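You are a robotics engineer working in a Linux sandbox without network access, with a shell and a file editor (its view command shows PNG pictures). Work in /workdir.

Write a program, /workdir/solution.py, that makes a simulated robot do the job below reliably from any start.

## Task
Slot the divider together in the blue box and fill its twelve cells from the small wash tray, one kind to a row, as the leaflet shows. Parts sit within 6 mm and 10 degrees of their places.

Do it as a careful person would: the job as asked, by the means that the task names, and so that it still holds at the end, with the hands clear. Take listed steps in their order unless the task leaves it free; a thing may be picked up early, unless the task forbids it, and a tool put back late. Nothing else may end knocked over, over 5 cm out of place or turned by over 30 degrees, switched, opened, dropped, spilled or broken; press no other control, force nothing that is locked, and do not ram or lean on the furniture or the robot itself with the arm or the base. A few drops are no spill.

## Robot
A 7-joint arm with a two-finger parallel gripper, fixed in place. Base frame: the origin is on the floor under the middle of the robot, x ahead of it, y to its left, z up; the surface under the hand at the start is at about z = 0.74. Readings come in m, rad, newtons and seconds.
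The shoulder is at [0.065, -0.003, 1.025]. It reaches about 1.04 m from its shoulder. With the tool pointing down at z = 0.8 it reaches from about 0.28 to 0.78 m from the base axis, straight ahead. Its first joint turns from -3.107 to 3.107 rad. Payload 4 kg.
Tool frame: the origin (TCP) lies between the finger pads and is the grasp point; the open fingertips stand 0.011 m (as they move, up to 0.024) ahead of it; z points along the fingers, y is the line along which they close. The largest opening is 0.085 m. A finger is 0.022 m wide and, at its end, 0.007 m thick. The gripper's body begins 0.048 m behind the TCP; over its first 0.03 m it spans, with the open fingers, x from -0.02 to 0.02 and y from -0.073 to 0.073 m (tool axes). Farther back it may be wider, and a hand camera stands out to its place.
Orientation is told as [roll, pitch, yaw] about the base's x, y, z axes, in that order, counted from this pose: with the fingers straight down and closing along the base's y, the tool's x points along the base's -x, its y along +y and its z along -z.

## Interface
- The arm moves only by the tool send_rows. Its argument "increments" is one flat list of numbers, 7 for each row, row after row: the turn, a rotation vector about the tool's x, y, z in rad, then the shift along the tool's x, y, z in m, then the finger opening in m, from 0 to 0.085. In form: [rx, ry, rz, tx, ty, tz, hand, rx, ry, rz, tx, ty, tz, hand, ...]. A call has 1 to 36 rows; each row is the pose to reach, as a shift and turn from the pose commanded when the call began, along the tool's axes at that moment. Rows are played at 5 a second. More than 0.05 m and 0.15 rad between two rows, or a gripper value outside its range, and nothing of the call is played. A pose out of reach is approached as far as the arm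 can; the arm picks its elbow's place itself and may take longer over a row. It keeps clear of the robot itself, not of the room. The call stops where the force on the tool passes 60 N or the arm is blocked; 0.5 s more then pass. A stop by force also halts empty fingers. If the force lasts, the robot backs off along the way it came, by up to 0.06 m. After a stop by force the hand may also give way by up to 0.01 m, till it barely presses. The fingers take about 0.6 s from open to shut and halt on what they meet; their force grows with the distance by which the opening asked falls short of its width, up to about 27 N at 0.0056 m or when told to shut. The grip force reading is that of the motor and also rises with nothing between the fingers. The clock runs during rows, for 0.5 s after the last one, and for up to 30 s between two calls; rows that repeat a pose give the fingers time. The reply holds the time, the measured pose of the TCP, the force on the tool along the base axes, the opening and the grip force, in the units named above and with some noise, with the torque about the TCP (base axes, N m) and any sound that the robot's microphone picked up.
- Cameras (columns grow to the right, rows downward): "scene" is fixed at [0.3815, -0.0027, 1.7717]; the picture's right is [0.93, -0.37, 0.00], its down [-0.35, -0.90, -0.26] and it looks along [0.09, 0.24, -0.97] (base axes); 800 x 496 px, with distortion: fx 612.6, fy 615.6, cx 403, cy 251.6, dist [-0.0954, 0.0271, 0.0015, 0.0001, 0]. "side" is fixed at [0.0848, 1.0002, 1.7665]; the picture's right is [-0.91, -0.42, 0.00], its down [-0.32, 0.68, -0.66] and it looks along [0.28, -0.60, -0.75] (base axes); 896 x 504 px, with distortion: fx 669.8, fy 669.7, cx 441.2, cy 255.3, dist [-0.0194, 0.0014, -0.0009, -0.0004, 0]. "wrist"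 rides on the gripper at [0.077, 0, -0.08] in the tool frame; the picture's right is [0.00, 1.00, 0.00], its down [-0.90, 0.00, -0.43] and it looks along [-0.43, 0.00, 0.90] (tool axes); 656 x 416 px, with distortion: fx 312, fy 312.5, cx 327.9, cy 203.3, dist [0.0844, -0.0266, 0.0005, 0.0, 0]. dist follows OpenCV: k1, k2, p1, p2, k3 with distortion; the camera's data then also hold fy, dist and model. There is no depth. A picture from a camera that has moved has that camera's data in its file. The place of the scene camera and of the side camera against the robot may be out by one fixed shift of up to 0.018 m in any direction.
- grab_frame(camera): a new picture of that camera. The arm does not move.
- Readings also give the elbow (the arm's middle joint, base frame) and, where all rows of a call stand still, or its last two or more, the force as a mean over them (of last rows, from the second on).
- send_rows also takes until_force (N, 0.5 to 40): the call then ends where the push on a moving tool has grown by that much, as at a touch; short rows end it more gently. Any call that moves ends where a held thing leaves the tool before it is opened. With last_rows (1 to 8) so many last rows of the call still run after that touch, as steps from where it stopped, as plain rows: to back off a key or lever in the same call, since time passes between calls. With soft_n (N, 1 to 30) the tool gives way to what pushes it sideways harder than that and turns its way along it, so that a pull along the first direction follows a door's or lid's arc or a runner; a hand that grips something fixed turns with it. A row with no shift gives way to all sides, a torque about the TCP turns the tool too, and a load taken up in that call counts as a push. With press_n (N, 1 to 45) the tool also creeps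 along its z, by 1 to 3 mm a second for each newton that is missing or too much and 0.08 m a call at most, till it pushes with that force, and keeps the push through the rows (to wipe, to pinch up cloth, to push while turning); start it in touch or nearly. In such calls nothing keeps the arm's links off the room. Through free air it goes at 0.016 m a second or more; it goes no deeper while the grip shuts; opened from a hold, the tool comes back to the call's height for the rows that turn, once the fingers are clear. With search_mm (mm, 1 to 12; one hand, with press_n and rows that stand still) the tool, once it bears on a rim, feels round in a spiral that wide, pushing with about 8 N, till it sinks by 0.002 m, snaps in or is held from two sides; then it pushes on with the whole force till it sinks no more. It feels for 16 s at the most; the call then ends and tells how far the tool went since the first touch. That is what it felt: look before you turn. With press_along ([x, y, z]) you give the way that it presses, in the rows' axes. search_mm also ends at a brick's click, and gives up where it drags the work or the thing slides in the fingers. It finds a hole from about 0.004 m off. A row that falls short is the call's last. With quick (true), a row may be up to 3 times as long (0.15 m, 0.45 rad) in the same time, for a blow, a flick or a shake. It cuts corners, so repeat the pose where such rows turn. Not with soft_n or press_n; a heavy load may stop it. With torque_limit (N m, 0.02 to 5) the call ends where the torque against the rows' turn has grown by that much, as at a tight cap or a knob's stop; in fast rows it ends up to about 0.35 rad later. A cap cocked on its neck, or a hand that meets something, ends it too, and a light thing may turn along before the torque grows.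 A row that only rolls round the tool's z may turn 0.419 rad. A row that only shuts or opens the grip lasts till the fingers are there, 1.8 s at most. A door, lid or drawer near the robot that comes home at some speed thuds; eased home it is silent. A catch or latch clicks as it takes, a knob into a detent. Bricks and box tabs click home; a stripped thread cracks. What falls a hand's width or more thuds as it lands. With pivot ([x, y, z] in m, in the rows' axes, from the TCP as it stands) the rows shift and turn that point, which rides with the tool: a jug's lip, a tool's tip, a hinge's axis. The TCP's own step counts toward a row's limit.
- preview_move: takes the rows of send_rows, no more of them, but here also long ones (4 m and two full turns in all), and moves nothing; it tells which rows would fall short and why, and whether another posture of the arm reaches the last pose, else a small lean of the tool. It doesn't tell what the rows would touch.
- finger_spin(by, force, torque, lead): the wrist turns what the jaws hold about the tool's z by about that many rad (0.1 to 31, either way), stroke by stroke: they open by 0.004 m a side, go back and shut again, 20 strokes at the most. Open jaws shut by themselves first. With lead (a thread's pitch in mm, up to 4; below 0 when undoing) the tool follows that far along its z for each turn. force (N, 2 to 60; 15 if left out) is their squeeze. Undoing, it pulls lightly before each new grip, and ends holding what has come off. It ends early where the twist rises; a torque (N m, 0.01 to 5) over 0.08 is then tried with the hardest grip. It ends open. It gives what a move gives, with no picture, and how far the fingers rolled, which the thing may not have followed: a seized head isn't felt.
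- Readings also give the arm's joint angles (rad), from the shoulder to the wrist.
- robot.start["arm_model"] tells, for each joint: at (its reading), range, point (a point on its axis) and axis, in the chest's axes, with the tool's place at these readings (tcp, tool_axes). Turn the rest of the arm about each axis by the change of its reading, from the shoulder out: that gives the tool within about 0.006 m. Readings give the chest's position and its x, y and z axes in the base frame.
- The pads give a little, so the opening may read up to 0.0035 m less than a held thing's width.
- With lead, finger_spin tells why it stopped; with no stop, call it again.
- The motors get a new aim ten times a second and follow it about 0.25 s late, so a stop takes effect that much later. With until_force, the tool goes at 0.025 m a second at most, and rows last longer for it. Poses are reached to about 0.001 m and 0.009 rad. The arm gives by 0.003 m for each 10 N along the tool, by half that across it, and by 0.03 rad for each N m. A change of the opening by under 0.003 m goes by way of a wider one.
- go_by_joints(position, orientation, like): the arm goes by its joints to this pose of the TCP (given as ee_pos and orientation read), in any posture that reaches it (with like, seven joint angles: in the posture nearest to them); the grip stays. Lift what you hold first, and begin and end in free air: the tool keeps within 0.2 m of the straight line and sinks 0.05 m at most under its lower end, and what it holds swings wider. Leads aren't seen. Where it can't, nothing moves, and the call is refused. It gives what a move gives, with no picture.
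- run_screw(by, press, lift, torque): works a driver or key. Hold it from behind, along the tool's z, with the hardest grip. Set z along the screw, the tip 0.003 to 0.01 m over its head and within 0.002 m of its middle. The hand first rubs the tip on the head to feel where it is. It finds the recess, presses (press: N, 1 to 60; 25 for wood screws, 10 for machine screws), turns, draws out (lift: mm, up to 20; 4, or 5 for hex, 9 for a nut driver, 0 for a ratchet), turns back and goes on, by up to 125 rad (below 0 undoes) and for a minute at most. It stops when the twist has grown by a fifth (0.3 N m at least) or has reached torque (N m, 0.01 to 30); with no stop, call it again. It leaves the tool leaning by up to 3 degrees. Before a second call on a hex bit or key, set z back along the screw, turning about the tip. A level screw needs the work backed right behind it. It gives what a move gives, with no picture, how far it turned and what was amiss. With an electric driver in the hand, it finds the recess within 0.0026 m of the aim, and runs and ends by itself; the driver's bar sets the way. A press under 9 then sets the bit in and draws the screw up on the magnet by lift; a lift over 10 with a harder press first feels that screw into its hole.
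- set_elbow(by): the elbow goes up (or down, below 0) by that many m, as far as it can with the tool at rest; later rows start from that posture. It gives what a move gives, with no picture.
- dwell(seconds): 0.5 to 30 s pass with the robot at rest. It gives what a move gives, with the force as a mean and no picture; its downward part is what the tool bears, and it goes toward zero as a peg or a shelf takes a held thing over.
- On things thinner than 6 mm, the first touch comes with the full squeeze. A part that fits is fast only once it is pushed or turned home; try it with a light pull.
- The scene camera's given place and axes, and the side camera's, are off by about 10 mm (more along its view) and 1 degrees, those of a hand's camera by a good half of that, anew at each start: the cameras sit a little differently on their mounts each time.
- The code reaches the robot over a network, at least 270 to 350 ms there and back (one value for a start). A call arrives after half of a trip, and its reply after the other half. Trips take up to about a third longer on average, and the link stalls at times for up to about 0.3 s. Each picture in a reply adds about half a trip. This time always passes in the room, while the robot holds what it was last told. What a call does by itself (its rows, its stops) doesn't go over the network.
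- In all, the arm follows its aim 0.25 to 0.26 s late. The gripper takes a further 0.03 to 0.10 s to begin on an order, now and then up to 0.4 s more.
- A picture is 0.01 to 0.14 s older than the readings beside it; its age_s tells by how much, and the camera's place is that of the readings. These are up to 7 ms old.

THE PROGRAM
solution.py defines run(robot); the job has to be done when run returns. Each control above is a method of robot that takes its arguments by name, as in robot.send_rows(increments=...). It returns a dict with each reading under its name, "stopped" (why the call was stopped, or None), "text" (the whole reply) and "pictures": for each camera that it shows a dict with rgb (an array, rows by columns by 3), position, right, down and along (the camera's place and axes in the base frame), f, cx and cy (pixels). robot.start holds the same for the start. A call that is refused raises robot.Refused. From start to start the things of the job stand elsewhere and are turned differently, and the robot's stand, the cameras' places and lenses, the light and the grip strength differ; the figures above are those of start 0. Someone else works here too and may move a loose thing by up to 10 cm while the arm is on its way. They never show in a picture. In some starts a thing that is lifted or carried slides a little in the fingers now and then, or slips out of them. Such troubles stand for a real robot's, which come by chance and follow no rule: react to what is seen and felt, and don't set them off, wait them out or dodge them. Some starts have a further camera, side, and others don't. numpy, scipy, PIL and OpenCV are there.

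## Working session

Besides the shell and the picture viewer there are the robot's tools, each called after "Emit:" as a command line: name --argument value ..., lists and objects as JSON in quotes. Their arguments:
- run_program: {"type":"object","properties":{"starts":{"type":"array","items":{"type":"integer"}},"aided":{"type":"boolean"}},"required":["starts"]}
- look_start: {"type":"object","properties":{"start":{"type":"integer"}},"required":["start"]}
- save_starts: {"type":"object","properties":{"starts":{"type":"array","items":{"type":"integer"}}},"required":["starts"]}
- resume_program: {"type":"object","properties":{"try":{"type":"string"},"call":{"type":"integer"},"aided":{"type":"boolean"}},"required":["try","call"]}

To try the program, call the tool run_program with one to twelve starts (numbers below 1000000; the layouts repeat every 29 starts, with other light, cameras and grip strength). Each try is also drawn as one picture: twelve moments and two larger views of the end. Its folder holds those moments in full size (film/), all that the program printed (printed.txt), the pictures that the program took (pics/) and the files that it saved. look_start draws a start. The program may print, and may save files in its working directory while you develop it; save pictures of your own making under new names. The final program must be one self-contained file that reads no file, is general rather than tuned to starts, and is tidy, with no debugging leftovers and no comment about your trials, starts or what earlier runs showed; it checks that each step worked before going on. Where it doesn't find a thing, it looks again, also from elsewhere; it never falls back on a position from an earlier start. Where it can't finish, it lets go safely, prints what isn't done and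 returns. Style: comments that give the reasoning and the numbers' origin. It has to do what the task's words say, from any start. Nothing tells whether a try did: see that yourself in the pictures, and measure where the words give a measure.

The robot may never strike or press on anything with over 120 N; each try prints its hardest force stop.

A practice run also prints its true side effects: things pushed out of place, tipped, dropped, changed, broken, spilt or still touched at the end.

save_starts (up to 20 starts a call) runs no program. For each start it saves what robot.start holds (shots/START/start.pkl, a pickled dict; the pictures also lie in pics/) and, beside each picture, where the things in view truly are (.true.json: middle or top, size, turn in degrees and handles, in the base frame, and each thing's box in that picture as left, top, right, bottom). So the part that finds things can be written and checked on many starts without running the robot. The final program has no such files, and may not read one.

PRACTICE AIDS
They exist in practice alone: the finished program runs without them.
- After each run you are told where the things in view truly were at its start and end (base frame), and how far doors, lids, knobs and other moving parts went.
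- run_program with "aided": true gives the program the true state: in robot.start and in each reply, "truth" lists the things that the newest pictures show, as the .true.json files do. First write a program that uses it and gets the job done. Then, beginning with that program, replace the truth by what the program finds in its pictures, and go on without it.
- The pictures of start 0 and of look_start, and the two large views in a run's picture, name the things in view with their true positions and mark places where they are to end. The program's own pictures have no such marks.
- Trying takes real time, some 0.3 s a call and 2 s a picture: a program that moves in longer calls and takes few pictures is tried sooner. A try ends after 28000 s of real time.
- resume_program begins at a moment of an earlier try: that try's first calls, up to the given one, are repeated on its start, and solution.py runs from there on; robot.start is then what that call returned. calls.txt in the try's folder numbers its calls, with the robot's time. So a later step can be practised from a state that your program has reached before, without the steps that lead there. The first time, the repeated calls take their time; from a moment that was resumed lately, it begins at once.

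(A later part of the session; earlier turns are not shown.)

Emit:
run_program --starts '[6001,6002,6003,6004,6005,6006,6007,6008,6009,6010]'

```text
start 6001: the program ran to its end; ended at 775 s after 400 calls; force stops 0; side effects: none; picture: runs/051_start6001/film.png
truly, at the start (base frame, m): blue divider box middle [0.448, 0.393, 0.763], turned -46.0 degrees; long divider strip middle [0.311, 0.581, 0.771], turned -41.0 degrees; long divider strip middle [0.286, 0.552, 0.771], turned -41.0 degrees; short divider strip middle [0.261, 0.524, 0.771], turned -41.0 degrees; short divider strip middle [0.237, 0.495, 0.771], turned -41.0 degrees; short divider strip middle [0.212, 0.466, 0.771], turned -41.0 degrees; brass hose tail middle [0.591, 0.195, 0.776], turned 161.0 degrees; brass hose tail middle [0.264, 0.335, 0.77], turned 169.0 degrees; brass hose tail middle [0.632, 0.005, 0.77], turned -14.0 degrees; brass hose tail middle [0.399, 0.243, 0.77], turned -48.0 degrees; red capped nipple middle [0.341, 0.311, 0.769], turned -69.0 degrees; red capped nipple middle [0.715, 0.282, 0.769], turned -58.0 degrees; red capped nipple middle [0.519, 0.282, 0.769], turned 9.0 degrees; red capped nipple middle [0.788, 0.167, 0.769], turned -49.0 degrees; green collared coupling middle [0.694, 0.115, 0.768], turned -105.0 degrees; green collared coupling middle [0.789, 0.33, 0.768], turned 105.0 degrees
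truly, at the end (base frame, m): blue divider box middle [0.448, 0.394, 0.763], turned -46.0 degrees; long divider strip middle [0.463, 0.409, 0.765], turned -46.0 degrees; long divider strip middle [0.433, 0.38, 0.765], turned -46.0 degrees; short divider strip middle [0.477, 0.364, 0.765], turned -136.0 degrees; short divider strip middle [0.418, 0.425, 0.765], turned -136.0 degrees; short divider strip middle [0.449, 0.394, 0.765], turned -136.0 degrees; brass hose tail middle [0.463, 0.438, 0.776], turned -165.0 degrees; brass hose tail middle [0.493, 0.408, 0.776], turned -166.0 degrees; brass hose tail middle [0.522, 0.38, 0.776], turned 133.0 degrees; brass hose tail middle [0.434, 0.469, 0.776], turned -46.0 degrees; red capped nipple middle [0.433, 0.408, 0.775], turned -46.0 degrees; red capped nipple middle [0.491, 0.351, 0.775], turned -106.0 degrees; red capped nipple middle [0.463, 0.379, 0.775], turned 14.0 degrees; red capped nipple middle [0.405, 0.44, 0.775], turned -45.0 degrees; green collared coupling middle [0.463, 0.321, 0.774], turned -166.0 degrees; green collared coupling middle [0.375, 0.41, 0.774], turned 74.0 degrees
The divider and all twelve fittings were seen in their places.

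start 6002: the program ran to its end; ended at 1054 s after 538 calls; force stops 0; side effects: none; picture: runs/051_start6002/film.png
truly, at the start (base frame, m): blue divider box middle [0.418, 0.406, 0.763], turned 131.0 degrees; long divider strip middle [0.298, 0.565, 0.771], turned -54.0 degrees; long divider strip middle [0.267, 0.543, 0.771], turned -54.0 degrees; short divider strip middle [0.236, 0.521, 0.771], turned -54.0 degrees; short divider strip middle [0.205, 0.499, 0.771], turned -54.0 degrees; short divider strip middle [0.174, 0.476, 0.771], turned -54.0 degrees; brass hose tail middle [0.297, 0.315, 0.77], turned -3.0 degrees; brass hose tail middle [0.696, 0.345, 0.77], turned 88.0 degrees; brass hose tail middle [0.567, -0.02, 0.77], turned 116.0 degrees; brass hose tail middle [0.656, 0.059, 0.77], turned -33.0 degrees; red capped nipple middle [0.788, 0.346, 0.769], turned -46.0 degrees; red capped nipple middle [0.468, 0.076, 0.769], turned -173.0 degrees; red capped nipple middle [0.388, 0.274, 0.769], turned -124.0 degrees; red capped nipple middle [0.386, 0.124, 0.769], turned 88.0 degrees; green collared coupling middle [0.733, 0.117, 0.768], turned -169.0 degrees; green collared coupling middle [0.591, 0.272, 0.774], turned 160.0 degrees
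truly, at the end (base frame, m): blue divider box middle [0.419, 0.406, 0.763], turned 131.0 degrees; long divider strip middle [0.434, 0.42, 0.765], turned -49.0 degrees; long divider strip middle [0.403, 0.392, 0.765], turned -49.0 degrees; short divider strip middle [0.391, 0.437, 0.765], turned -139.0 degrees; short divider strip middle [0.418, 0.406, 0.765], turned -139.0 degrees; short divider strip middle [0.446, 0.374, 0.765], turned -139.0 degrees; brass hose tail middle [0.463, 0.417, 0.776], turned 11.0 degrees; brass hose tail middle [0.491, 0.388, 0.776], turned 131.0 degrees; brass hose tail middle [0.438, 0.45, 0.776], turned -170.0 degrees; brass hose tail middle [0.41, 0.481, 0.776], turned 11.0 degrees; red capped nipple middle [0.46, 0.359, 0.775], turned -109.0 degrees; red capped nipple middle [0.432, 0.389, 0.775], turned -168.0 degrees; red capped nipple middle [0.376, 0.454, 0.775], turned -169.0 degrees; red capped nipple middle [0.405, 0.421, 0.775], turned 131.0 degrees; green collared coupling middle [0.346, 0.427, 0.774], turned 70.0 degrees; green collared coupling middle [0.429, 0.33, 0.774], turned -109.0 degrees
a short strip slipped from the fingers; looking again
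a green coupling slipped from the fingers; looking again
The divider and all twelve fittings were seen in their places.

start 6003: the program ran to its end; ended at 1761 s after 866 calls; force stops 0; side effects: dv coupling on the floor; picture: runs/051_start6003/film.png
truly, at the start (base frame, m): blue divider box middle [0.471, 0.244, 0.763], turned -40.0 degrees; long divider strip middle [0.379, 0.502, 0.771], turned -63.0 degrees; long divider strip middle [0.346, 0.484, 0.771], turned -63.0 degrees; short divider strip middle [0.312, 0.467, 0.771], turned -63.0 degrees; short divider strip middle [0.278, 0.45, 0.771], turned -63.0 degrees; short divider strip middle [0.244, 0.432, 0.771], turned -63.0 degrees; brass hose tail middle [0.609, 0.318, 0.77], turned 135.0 degrees; brass hose tail middle [0.465, 0.061, 0.77], turned -98.0 degrees; brass hose tail middle [0.866, 0.233, 0.77], turned 135.0 degrees; brass hose tail middle [0.512, 0.021, 0.77], turned 107.0 degrees; red capped nipple middle [0.583, -0.057, 0.769], turned 97.0 degrees; red capped nipple middle [0.426, 0.126, 0.769], turned -97.0 degrees; red capped nipple middle [0.299, 0.254, 0.769], turned 78.0 degrees; red capped nipple middle [0.736, 0.137, 0.775], turned 146.0 degrees; green collared coupling middle [0.771, 0.005, 0.768], turned -80.0 degrees; green collared coupling middle [0.547, 0.332, 0.768], turned 98.0 degrees
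truly, at the end (base frame, m): blue divider box middle [0.47, 0.244, 0.763], turned -40.0 degrees; long divider strip middle [0.483, 0.26, 0.765], turned 140.0 degrees; long divider strip middle [0.456, 0.228, 0.765], turned 140.0 degrees; short divider strip middle [0.502, 0.217, 0.765], turned -130.0 degrees; short divider strip middle [0.469, 0.244, 0.765], turned -130.0 degrees; short divider strip middle [0.438, 0.272, 0.765], turned -130.0 degrees; brass hose tail middle [0.545, 0.236, 0.776], turned 139.0 degrees; brass hose tail middle [0.481, 0.29, 0.776], turned -45.0 degrees; brass hose tail middle [0.448, 0.318, 0.776], turned 80.0 degrees; brass hose tail middle [0.512, 0.262, 0.776], turned 141.0 degrees; red capped nipple middle [0.517, 0.204, 0.775], turned 80.0 degrees; red capped nipple middle [0.486, 0.231, 0.775], turned -100.0 degrees; red capped nipple middle [0.453, 0.257, 0.775], turned 80.0 degrees; red capped nipple middle [0.422, 0.284, 0.775], turned -161.0 degrees; green collared coupling middle [0.49, 0.172, 0.774], turned 139.0 degrees; green collared coupling middle [0.459, 0.199, 0.774], turned 140.0 degrees
the fingers missed a green coupling; looking again
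a green coupling slipped from the fingers; looking again
a green coupling is missing; looking again
a green coupling is missing; looking again
a green coupling is missing; looking again
a green coupling is missing; looking again
a green coupling is missing; looking again
a green coupling is missing; looking again
a green coupling is missing; looking again
a green coupling is missing; looking again
a green coupling is missing; looking again
a green coupling is missing; looking again
a green coupling is missing; looking again
a green coupling is missing; looking again
a green coupling is missing; looking again
Not in place: 1 x green coupling

start 6004: the program ran to its end; ended at 797 s after 420 calls; force stops 0; side effects: none; picture: runs/051_start6004/film.png
truly, at the start (base frame, m): blue divider box middle [0.453, 0.478, 0.763], turned 44.0 degrees; long divider strip middle [0.393, 0.641, 0.771], turned -66.0 degrees; long divider strip middle [0.359, 0.626, 0.771], turned -66.0 degrees; short divider strip middle [0.324, 0.61, 0.771], turned -66.0 degrees; short divider strip middle [0.289, 0.595, 0.771], turned -66.0 degrees; short divider strip middle [0.254, 0.579, 0.771], turned -66.0 degrees; brass hose tail middle [0.761, 0.184, 0.77], turned 17.0 degrees; brass hose tail middle [0.538, 0.378, 0.77], turned 16.0 degrees; brass hose tail middle [0.474, 0.257, 0.77], turned -63.0 degrees; brass hose tail middle [0.888, 0.277, 0.77], turned 83.0 degrees; red capped nipple middle [0.705, 0.122, 0.769], turned -127.0 degrees; red capped nipple middle [0.581, 0.156, 0.769], turned 110.0 degrees; red capped nipple middle [0.538, 0.196, 0.769], turned 18.0 degrees; red capped nipple middle [0.852, 0.371, 0.769], turned 54.0 degrees; green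 collared coupling middle [0.697, 0.225, 0.774], turned -176.0 degrees; green collared coupling middle [0.604, 0.425, 0.768], turned -78.0 degrees
truly, at the end (base frame, m): blue divider box middle [0.456, 0.476, 0.763], turned 44.0 degrees; long divider strip middle [0.441, 0.49, 0.765], turned -136.0 degrees; long divider strip middle [0.471, 0.461, 0.765], turned -136.0 degrees; short divider strip middle [0.486, 0.504, 0.765], turned -46.0 degrees; short divider strip middle [0.456, 0.476, 0.765], turned -46.0 degrees; short divider strip middle [0.426, 0.446, 0.765], turned -46.0 degrees; brass hose tail middle [0.381, 0.461, 0.776], turned -16.0 degrees; brass hose tail middle [0.442, 0.519, 0.776], turned 44.0 degrees; brass hose tail middle [0.471, 0.548, 0.776], turned -12.0 degrees; brass hose tail middle [0.411, 0.492, 0.776], turned -135.0 degrees; red capped nipple middle [0.411, 0.431, 0.775], turned -135.0 degrees; red capped nipple middle [0.44, 0.461, 0.775], turned 164.0 degrees; red capped nipple middle [0.469, 0.489, 0.775], turned 45.0 degrees; red capped nipple middle [0.501, 0.52, 0.775], turned 104.0 degrees; green collared coupling middle [0.53, 0.489, 0.774], turned 164.0 degrees; green collared coupling middle [0.501, 0.46, 0.774], turned -135.0 degrees
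The divider and all twelve fittings were seen in their places.

start 6005: the program ran to its end; ended at 798 s after 417 calls; force stops 0; side effects: none; picture: runs/051_start6005/film.png
truly, at the start (base frame, m): blue divider box middle [0.47, 0.443, 0.763], turned -43.0 degrees; long divider strip middle [0.293, 0.636, 0.771], turned -55.0 degrees; long divider strip middle [0.261, 0.615, 0.771], turned -55.0 degrees; short divider strip middle [0.23, 0.593, 0.771], turned -55.0 degrees; short divider strip middle [0.199, 0.571, 0.771], turned -55.0 degrees; short divider strip middle [0.168, 0.549, 0.771], turned -55.0 degrees; brass hose tail middle [0.418, 0.343, 0.77], turned 160.0 degrees; brass hose tail middle [0.52, 0.088, 0.77], turned -82.0 degrees; brass hose tail middle [0.776, 0.278, 0.77], turned -96.0 degrees; brass hose tail middle [0.477, 0.228, 0.776], turned 164.0 degrees; red capped nipple middle [0.362, 0.265, 0.769], turned -20.0 degrees; red capped nipple middle [0.629, 0.304, 0.775], turned 150.0 degrees; red capped nipple middle [0.563, 0.05, 0.769], turned -127.0 degrees; red capped nipple middle [0.634, 0.098, 0.769], turned 113.0 degrees; green collared coupling middle [0.752, 0.412, 0.768], turned -47.0 degrees; green collared coupling middle [0.591, 0.342, 0.774], turned 160.0 degrees
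truly, at the end (base frame, m): blue divider box middle [0.469, 0.443, 0.763], turned -43.0 degrees; long divider strip middle [0.455, 0.427, 0.765], turned -43.0 degrees; long divider strip middle [0.483, 0.458, 0.765], turned -43.0 degrees; short divider strip middle [0.5, 0.415, 0.765], turned -133.0 degrees; short divider strip middle [0.438, 0.471, 0.765], turned -133.0 degrees; short divider strip middle [0.469, 0.443, 0.765], turned -133.0 degrees; brass hose tail middle [0.452, 0.515, 0.776], turned -164.0 degrees; brass hose tail middle [0.513, 0.458, 0.776], turned -48.0 degrees; brass hose tail middle [0.543, 0.43, 0.776], turned -104.0 degrees; brass hose tail middle [0.483, 0.486, 0.776], turned -163.0 degrees; red capped nipple middle [0.484, 0.427, 0.775], turned -44.0 degrees; red capped nipple middle [0.514, 0.4, 0.775], turned 137.0 degrees; red capped nipple middle [0.424, 0.483, 0.775], turned -104.0 degrees; red capped nipple middle [0.452, 0.458, 0.775], turned -42.0 degrees; green collared coupling middle [0.486, 0.369, 0.774], turned 17.0 degrees; green collared coupling middle [0.394, 0.455, 0.774], turned -163.0 degrees
The divider and all twelve fittings were seen in their places.

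start 6006: the program ran to its end; ended at 1012 s after 500 calls; force stops 0; side effects: none; picture: runs/051_start6006/film.png
truly, at the start (base frame, m): blue divider box middle [0.539, 0.433, 0.763], turned -44.0 degrees; long divider strip middle [0.347, 0.631, 0.771], turned -12.0 degrees; long divider strip middle [0.339, 0.594, 0.771], turned -12.0 degrees; short divider strip middle [0.331, 0.557, 0.771], turned -12.0 degrees; short divider strip middle [0.323, 0.52, 0.771], turned -12.0 degrees; short divider strip middle [0.315, 0.483, 0.771], turned -12.0 degrees; brass hose tail middle [0.735, 0.267, 0.776], turned 32.0 degrees; brass hose tail middle [0.484, 0.24, 0.77], turned 106.0 degrees; brass hose tail middle [0.735, 0.192, 0.776], turned 141.0 degrees; brass hose tail middle [0.663, 0.019, 0.77], turned -130.0 degrees; red capped nipple middle [0.844, 0.329, 0.754], turned -52.0 degrees; red capped nipple middle [0.88, 0.306, 0.769], turned 39.0 degrees; red capped nipple middle [0.846, 0.157, 0.769], turned 165.0 degrees; red capped nipple middle [0.52, 0.3, 0.769], turned -139.0 degrees; green collared coupling middle [0.398, 0.382, 0.768], turned -147.0 degrees; green collared coupling middle [0.702, 0.066, 0.768], turned -132.0 degrees
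truly, at the end (base frame, m): blue divider box middle [0.541, 0.43, 0.763], turned -44.0 degrees; long divider strip middle [0.556, 0.445, 0.765], turned -44.0 degrees; long divider strip middle [0.527, 0.414, 0.765], turned -44.0 degrees; short divider strip middle [0.571, 0.4, 0.765], turned 46.0 degrees; short divider strip middle [0.541, 0.429, 0.765], turned 46.0 degrees; short divider strip middle [0.51, 0.459, 0.765], turned 46.0 degrees; brass hose tail middle [0.585, 0.446, 0.776], turned 76.0 degrees; brass hose tail middle [0.554, 0.475, 0.776], turned 136.0 degrees; brass hose tail middle [0.615, 0.417, 0.776], turned 137.0 degrees; brass hose tail middle [0.525, 0.504, 0.776], turned 75.0 degrees; red capped nipple middle [0.525, 0.445, 0.775], turned -104.0 degrees; red capped nipple middle [0.496, 0.472, 0.775], turned -43.0 degrees; red capped nipple middle [0.585, 0.387, 0.775], turned -44.0 degrees; red capped nipple middle [0.556, 0.415, 0.775], turned -164.0 degrees; green collared coupling middle [0.528, 0.385, 0.774], turned -164.0 degrees; green collared coupling middle [0.556, 0.356, 0.774], turned -164.0 degrees
the fingers missed a green coupling; looking again
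The divider and all twelve fittings were seen in their places.

start 6007: the program ran to its end; ended at 952 s after 491 calls; force stops 0; side effects: none; picture: runs/051_start6007/film.png
truly, at the start (base frame, m): blue divider box middle [0.424, 0.494, 0.763], turned -132.0 degrees; long divider strip middle [0.307, 0.625, 0.771], turned -74.0 degrees; long divider strip middle [0.27, 0.614, 0.771], turned -74.0 degrees; short divider strip middle [0.234, 0.603, 0.771], turned -74.0 degrees; short divider strip middle [0.197, 0.593, 0.771], turned -74.0 degrees; short divider strip middle [0.161, 0.582, 0.771], turned -74.0 degrees; brass hose tail middle [0.533, 0.45, 0.77], turned -153.0 degrees; brass hose tail middle [0.55, 0.301, 0.776], turned 157.0 degrees; brass hose tail middle [0.814, 0.282, 0.77], turned 113.0 degrees; brass hose tail middle [0.692, 0.165, 0.77], turned 9.0 degrees; red capped nipple middle [0.329, 0.382, 0.769], turned -121.0 degrees; red capped nipple middle [0.449, 0.32, 0.769], turned 168.0 degrees; red capped nipple middle [0.518, 0.379, 0.769], turned 180.0 degrees; red capped nipple middle [0.659, 0.119, 0.769], turned 132.0 degrees; green collared coupling middle [0.798, 0.379, 0.768], turned -138.0 degrees; green collared coupling middle [0.392, 0.274, 0.768], turned -80.0 degrees
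truly, at the end (base frame, m): blue divider box middle [0.426, 0.493, 0.763], turned -132.0 degrees; long divider strip middle [0.41, 0.507, 0.765], turned -132.0 degrees; long divider strip middle [0.441, 0.479, 0.765], turned -132.0 degrees; short divider strip middle [0.454, 0.524, 0.765], turned -42.0 degrees; short divider strip middle [0.426, 0.493, 0.765], turned -42.0 degrees; short divider strip middle [0.397, 0.462, 0.765], turned -42.0 degrees; brass hose tail middle [0.438, 0.568, 0.776], turned -132.0 degrees; brass hose tail middle [0.352, 0.476, 0.776], turned 168.0 degrees; brass hose tail middle [0.409, 0.537, 0.776], turned 108.0 degrees; brass hose tail middle [0.379, 0.505, 0.776], turned -133.0 degrees; red capped nipple middle [0.44, 0.508, 0.775], turned -133.0 degrees; red capped nipple middle [0.412, 0.477, 0.775], turned 168.0 degrees; red capped nipple middle [0.381, 0.445, 0.775], turned 168.0 degrees; red capped nipple middle [0.468, 0.541, 0.775], turned 168.0 degrees; green collared coupling middle [0.471, 0.479, 0.774], turned -73.0 degrees; green collared coupling middle [0.414, 0.42, 0.774], turned -15.0 degrees
the fingers missed a red nipple; looking again
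The divider and all twelve fittings were seen in their places.

start 6008: the program ran to its end; ended at 771 s after 405 calls; force stops 0; side effects: none; picture: runs/051_start6008/film.png
truly, at the start (base frame, m): blue divider box middle [0.507, 0.144, 0.763], turned -114.0 degrees; long divider strip middle [0.679, 0.382, 0.771], turned -75.0 degrees; long divider strip middle [0.643, 0.372, 0.771], turned -75.0 degrees; short divider strip middle [0.606, 0.362, 0.771], turned -75.0 degrees; short divider strip middle [0.569, 0.353, 0.771], turned -75.0 degrees; short divider strip middle [0.532, 0.343, 0.771], turned -75.0 degrees; brass hose tail middle [0.433, -0.094, 0.77], turned -67.0 degrees; brass hose tail middle [0.643, 0.033, 0.77], turned 45.0 degrees; brass hose tail middle [0.792, -0.223, 0.77], turned -178.0 degrees; brass hose tail middle [0.398, -0.167, 0.77], turned 132.0 degrees; red capped nipple middle [0.492, -0.285, 0.769], turned -30.0 degrees; red capped nipple middle [0.66, -0.13, 0.775], turned 105.0 degrees; red capped nipple middle [0.688, -0.242, 0.769], turned -36.0 degrees; red capped nipple middle [0.473, -0.004, 0.769], turned 37.0 degrees; green collared coupling middle [0.582, -0.29, 0.768], turned -50.0 degrees; green collared coupling middle [0.648, 0.167, 0.768], turned -86.0 degrees
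truly, at the end (base frame, m): blue divider box middle [0.506, 0.143, 0.763], turned -114.0 degrees; long divider strip middle [0.526, 0.135, 0.765], turned 66.0 degrees; long divider strip middle [0.487, 0.152, 0.765], turned -114.0 degrees; short divider strip middle [0.523, 0.183, 0.765], turned 156.0 degrees; short divider strip middle [0.507, 0.144, 0.765], turned 156.0 degrees; short divider strip middle [0.489, 0.106, 0.765], turned 156.0 degrees; brass hose tail middle [0.552, 0.145, 0.776], turned -54.0 degrees; brass hose tail middle [0.57, 0.184, 0.776], turned 66.0 degrees; brass hose tail middle [0.52, 0.069, 0.776], turned 126.0 degrees; brass hose tail middle [0.535, 0.108, 0.776], turned 126.0 degrees; red capped nipple middle [0.532, 0.199, 0.775], turned -54.0 degrees; red capped nipple middle [0.497, 0.124, 0.775], turned 125.0 degrees; red capped nipple middle [0.481, 0.084, 0.775], turned -59.0 degrees; red capped nipple middle [0.514, 0.162, 0.775], turned 65.0 degrees; green collared coupling middle [0.442, 0.104, 0.774], turned -114.0 degrees; green collared coupling middle [0.493, 0.218, 0.774], turned -53.0 degrees
The divider and all twelve fittings were seen in their places.

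start 6009: the program ran to its end; ended at 962 s after 486 calls; force stops 0; side effects: none; picture: runs/051_start6009/film.png
truly, at the start (base frame, m): blue divider box middle [0.516, 0.413, 0.763], turned -53.0 degrees; long divider strip middle [0.351, 0.602, 0.771], turned -71.0 degrees; long divider strip middle [0.315, 0.589, 0.771], turned -71.0 degrees; short divider strip middle [0.279, 0.577, 0.771], turned -71.0 degrees; short divider strip middle [0.244, 0.564, 0.771], turned -71.0 degrees; short divider strip middle [0.208, 0.552, 0.771], turned -71.0 degrees; brass hose tail middle [0.669, 0.075, 0.77], turned -123.0 degrees; brass hose tail middle [0.43, 0.311, 0.77], turned -1.0 degrees; brass hose tail middle [0.449, 0.169, 0.77], turned 46.0 degrees; brass hose tail middle [0.34, 0.305, 0.77], turned 53.0 degrees; red capped nipple middle [0.795, 0.33, 0.769], turned -67.0 degrees; red capped nipple middle [0.572, 0.035, 0.769], turned 0.0 degrees; red capped nipple middle [0.588, 0.194, 0.775], turned -51.0 degrees; red capped nipple middle [0.737, 0.16, 0.769], turned 138.0 degrees; green collared coupling middle [0.496, 0.092, 0.768], turned -175.0 degrees; green collared coupling middle [0.484, 0.279, 0.768], turned -9.0 degrees
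truly, at the end (base frame, m): blue divider box middle [0.517, 0.412, 0.763], turned -53.0 degrees; long divider strip middle [0.533, 0.425, 0.765], turned -53.0 degrees; long divider strip middle [0.5, 0.4, 0.765], turned -53.0 degrees; short divider strip middle [0.491, 0.446, 0.765], turned -143.0 degrees; short divider strip middle [0.516, 0.413, 0.765], turned -143.0 degrees; short divider strip middle [0.541, 0.379, 0.765], turned -143.0 degrees; brass hose tail middle [0.588, 0.39, 0.776], turned 67.0 degrees; brass hose tail middle [0.538, 0.453, 0.776], turned 7.0 degrees; brass hose tail middle [0.512, 0.488, 0.776], turned 127.0 degrees; brass hose tail middle [0.563, 0.421, 0.776], turned 8.0 degrees; red capped nipple middle [0.555, 0.362, 0.775], turned 7.0 degrees; red capped nipple middle [0.504, 0.428, 0.775], turned 6.0 degrees; red capped nipple middle [0.528, 0.396, 0.775], turned -53.0 degrees; red capped nipple middle [0.48, 0.461, 0.775], turned 126.0 degrees; green collared coupling middle [0.471, 0.404, 0.774], turned -173.0 degrees; green collared coupling middle [0.52, 0.337, 0.774], turned 7.0 degrees
the fingers missed a red nipple; looking again
a red nipple slipped from the fingers; looking again
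The divider and all twelve fittings were seen in their places.

start 6010: the program ran to its end; ended at 966 s after 504 calls; force stops 0; side effects: none; picture: runs/051_start6010/film.png
truly, at the start (base frame, m): blue divider box middle [0.565, 0.384, 0.763], turned -50.0 degrees; long divider strip middle [0.424, 0.563, 0.771], turned -46.0 degrees; long divider strip middle [0.397, 0.536, 0.771], turned -46.0 degrees; short divider strip middle [0.37, 0.51, 0.771], turned -46.0 degrees; short divider strip middle [0.343, 0.483, 0.771], turned -46.0 degrees; short divider strip middle [0.315, 0.456, 0.771], turned -46.0 degrees; brass hose tail middle [0.597, 0.087, 0.77], turned -134.0 degrees; brass hose tail middle [0.621, 0.231, 0.776], turned 157.0 degrees; brass hose tail middle [0.735, 0.192, 0.776], turned 141.0 degrees; brass hose tail middle [0.498, 0.213, 0.77], turned -25.0 degrees; red capped nipple middle [0.9, 0.299, 0.769], turned 56.0 degrees; red capped nipple middle [0.873, 0.188, 0.769], turned 22.0 degrees; red capped nipple middle [0.393, 0.387, 0.769], turned 141.0 degrees; red capped nipple middle [0.802, 0.133, 0.769], turned -144.0 degrees; green collared coupling middle [0.711, 0.025, 0.768], turned 89.0 degrees; green collared coupling middle [0.755, 0.065, 0.768], turned -113.0 degrees
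truly, at the end (base frame, m): blue divider box middle [0.561, 0.384, 0.763], turned -50.0 degrees; long divider strip middle [0.577, 0.398, 0.765], turned 130.0 degrees; long divider strip middle [0.545, 0.371, 0.765], turned 130.0 degrees; short divider strip middle [0.588, 0.352, 0.765], turned -140.0 degrees; short divider strip middle [0.561, 0.385, 0.765], turned -140.0 degrees; short divider strip middle [0.533, 0.416, 0.765], turned -140.0 degrees; brass hose tail middle [0.604, 0.397, 0.776], turned -108.0 degrees; brass hose tail middle [0.634, 0.364, 0.776], turned 130.0 degrees; brass hose tail middle [0.551, 0.459, 0.776], turned -170.0 degrees; brass hose tail middle [0.579, 0.43, 0.776], turned 10.0 degrees; red capped nipple middle [0.601, 0.338, 0.775], turned 131.0 degrees; red capped nipple middle [0.521, 0.431, 0.775], turned 10.0 degrees; red capped nipple middle [0.547, 0.401, 0.775], turned 130.0 degrees; red capped nipple middle [0.577, 0.368, 0.775], turned -170.0 degrees; green collared coupling middle [0.489, 0.404, 0.774], turned 70.0 degrees; green collared coupling middle [0.568, 0.311, 0.774], turned 70.0 degrees
a long strip wedges in the box; looking again
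The divider and all twelve fittings were seen in their places.
```

```bash
cd /workdir && ls runs/051_start6003 | head; ls runs/051_start6003/pics | wc -l; sed -n 1,5p runs/051_start6003/calls.txt; grep -n "" runs/051_start6003/calls.txt | sed -n 330,470p | cut -c1-170
```

```text
calls.txt
film
film.png
pics
printed.txt
solution.py
552
1 0.2 s grab_frame
2 2.5 s send_rows
3 3.7 s send_rows
4 15.6 s go_by_joints
5 17.2 s send_rows
330:330 621.3 s send_rows
331:331 623.8 s send_rows
332:332 624.1 s grab_frame
333:333 625.8 s send_rows
334:334 627.4 s send_rows
335:335 630.2 s send_rows
336:336 631.2 s send_rows
337:337 632.2 s send_rows
338:338 636.4 s send_rows
339:339 638.2 s send_rows
340:340 640.1 s send_rows
341:341 641.7 s send_rows
342:342 643.1 s send_rows
343:343 643.3 s grab_frame
344:344 648.5 s send_rows
345:345 648.8 s grab_frame
346:346 650.6 s send_rows
347:347 653.2 s send_rows
348:348 654.2 s send_rows
349:349 655.3 s send_rows
350:350 657.3 s send_rows
351:351 659.3 s send_rows
352:352 661.9 s send_rows
353:353 663.5 s send_rows
354:354 664.7 s send_rows
355:355 666.5 s send_rows
356:356 669.1 s send_rows
357:357 669.4 s grab_frame
358:358 673.2 s send_rows
359:359 673.4 s grab_frame
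360:360 675.8 s send_rows
361:361 676.1 s grab_frame
362:362 678.8 s send_rows
363:363 679.1 s grab_frame
364:364 683.2 s send_rows
365:365 683.5 s grab_frame
366:366 686.0 s send_rows
367:367 686.3 s grab_frame
368:368 688.7 s send_rows
369:369 689.0 s grab_frame
370:370 691.2 s send_rows
371:371 691.4 s grab_frame
372:372 694.2 s send_rows
373:373 694.5 s grab_frame
374:374 696.9 s send_rows
375:375 697.2 s grab_frame
376:376 703.0 s send_rows
377:377 704.5 s set_elbow
378:378 704.8 s grab_frame
379:379 708.1 s send_rows
380:380 708.4 s grab_frame
381:381 711.7 s send_rows
382:382 712.0 s grab_frame
383:383 723.7 s send_rows
384:384 724.0 s grab_frame
385:385 725.8 s send_rows
386:386 728.4 s send_rows
387:387 730.4 s send_rows
388:388 732.4 s send_rows
389:389 734.1 s send_rows
390:390 735.0 s send_rows
391:391 736.9 s send_rows
392:392 742.8 s send_rows
393:393 743.1 s grab_frame
394:394 745.6 s send_rows
395:395 746.0 s grab_frame
396:396 749.1 s send_rows
397:397 749.4 s grab_frame
398:398 752.1 s send_rows
399:399 752.4 s grab_frame
400:400 755.7 s send_rows
401:401 756.0 s grab_frame
402:402 758.2 s send_rows
403:403 758.5 s grab_frame
404:404 760.6 s send_rows
405:405 760.9 s grab_frame
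406:406 764.0 s send_rows
407:407 764.3 s grab_frame
408:408 766.7 s send_rows
409:409 767.0 s grab_frame
410:410 768.5 s send_rows
411:411 768.8 s grab_frame
412:412 772.8 s send_rows
413:413 773.1 s grab_frame
414:414 776.8 s send_rows
415:415 777.1 s grab_frame
416:416 780.7 s send_rows
417:417 781.0 s grab_frame
418:418 784.2 s send_rows
419:419 784.6 s grab_frame
420:420 787.9 s send_rows
421:421 788.1 s grab_frame
422:422 813.8 s send_rows
423:423 814.1 s grab_frame
424:424 815.9 s send_rows
425:425 818.5 s send_rows
426:426 819.5 s send_rows
427:427 820.5 s send_rows
428:428 822.3 s send_rows
429:429 824.3 s send_rows
430:430 825.9 s send_rows
431:431 828.2 s send_rows
432:432 828.5 s grab_frame
433:433 830.2 s send_rows
434:434 831.8 s send_rows
435:435 834.6 s send_rows
436:436 835.6 s send_rows
437:437 836.6 s send_rows
438:438 841.0 s send_rows
439:439 842.7 s send_rows
440:440 844.6 s send_rows
441:441 846.2 s send_rows
442:442 847.6 s send_rows
443:443 847.9 s grab_frame
444:444 853.2 s send_rows
445:445 853.5 s grab_frame
446:446 855.4 s send_rows
447:447 858.0 s send_rows
448:448 860.0 s send_rows
449:449 862.0 s send_rows
450:450 863.6 s send_rows
451:451 868.5 s send_rows
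452:452 869.0 s grab_frame
453:453 870.9 s send_rows
454:454 872.4 s send_rows
455:455 875.3 s send_rows
456:456 879.5 s send_rows
457:457 881.5 s send_rows
458:458 883.3 s send_rows
459:459 884.9 s send_rows
460:460 886.7 s send_rows
461:461 887.0 s grab_frame
462:462 889.1 s send_rows
463:463 890.9 s send_rows
464:464 893.0 s send_rows
465:465 893.3 s grab_frame
466:466 896.6 s send_rows
467:467 896.9 s grab_frame
468:468 900.1 s send_rows
469:469 900.4 s grab_frame
470:470 903.0 s send_rows
```

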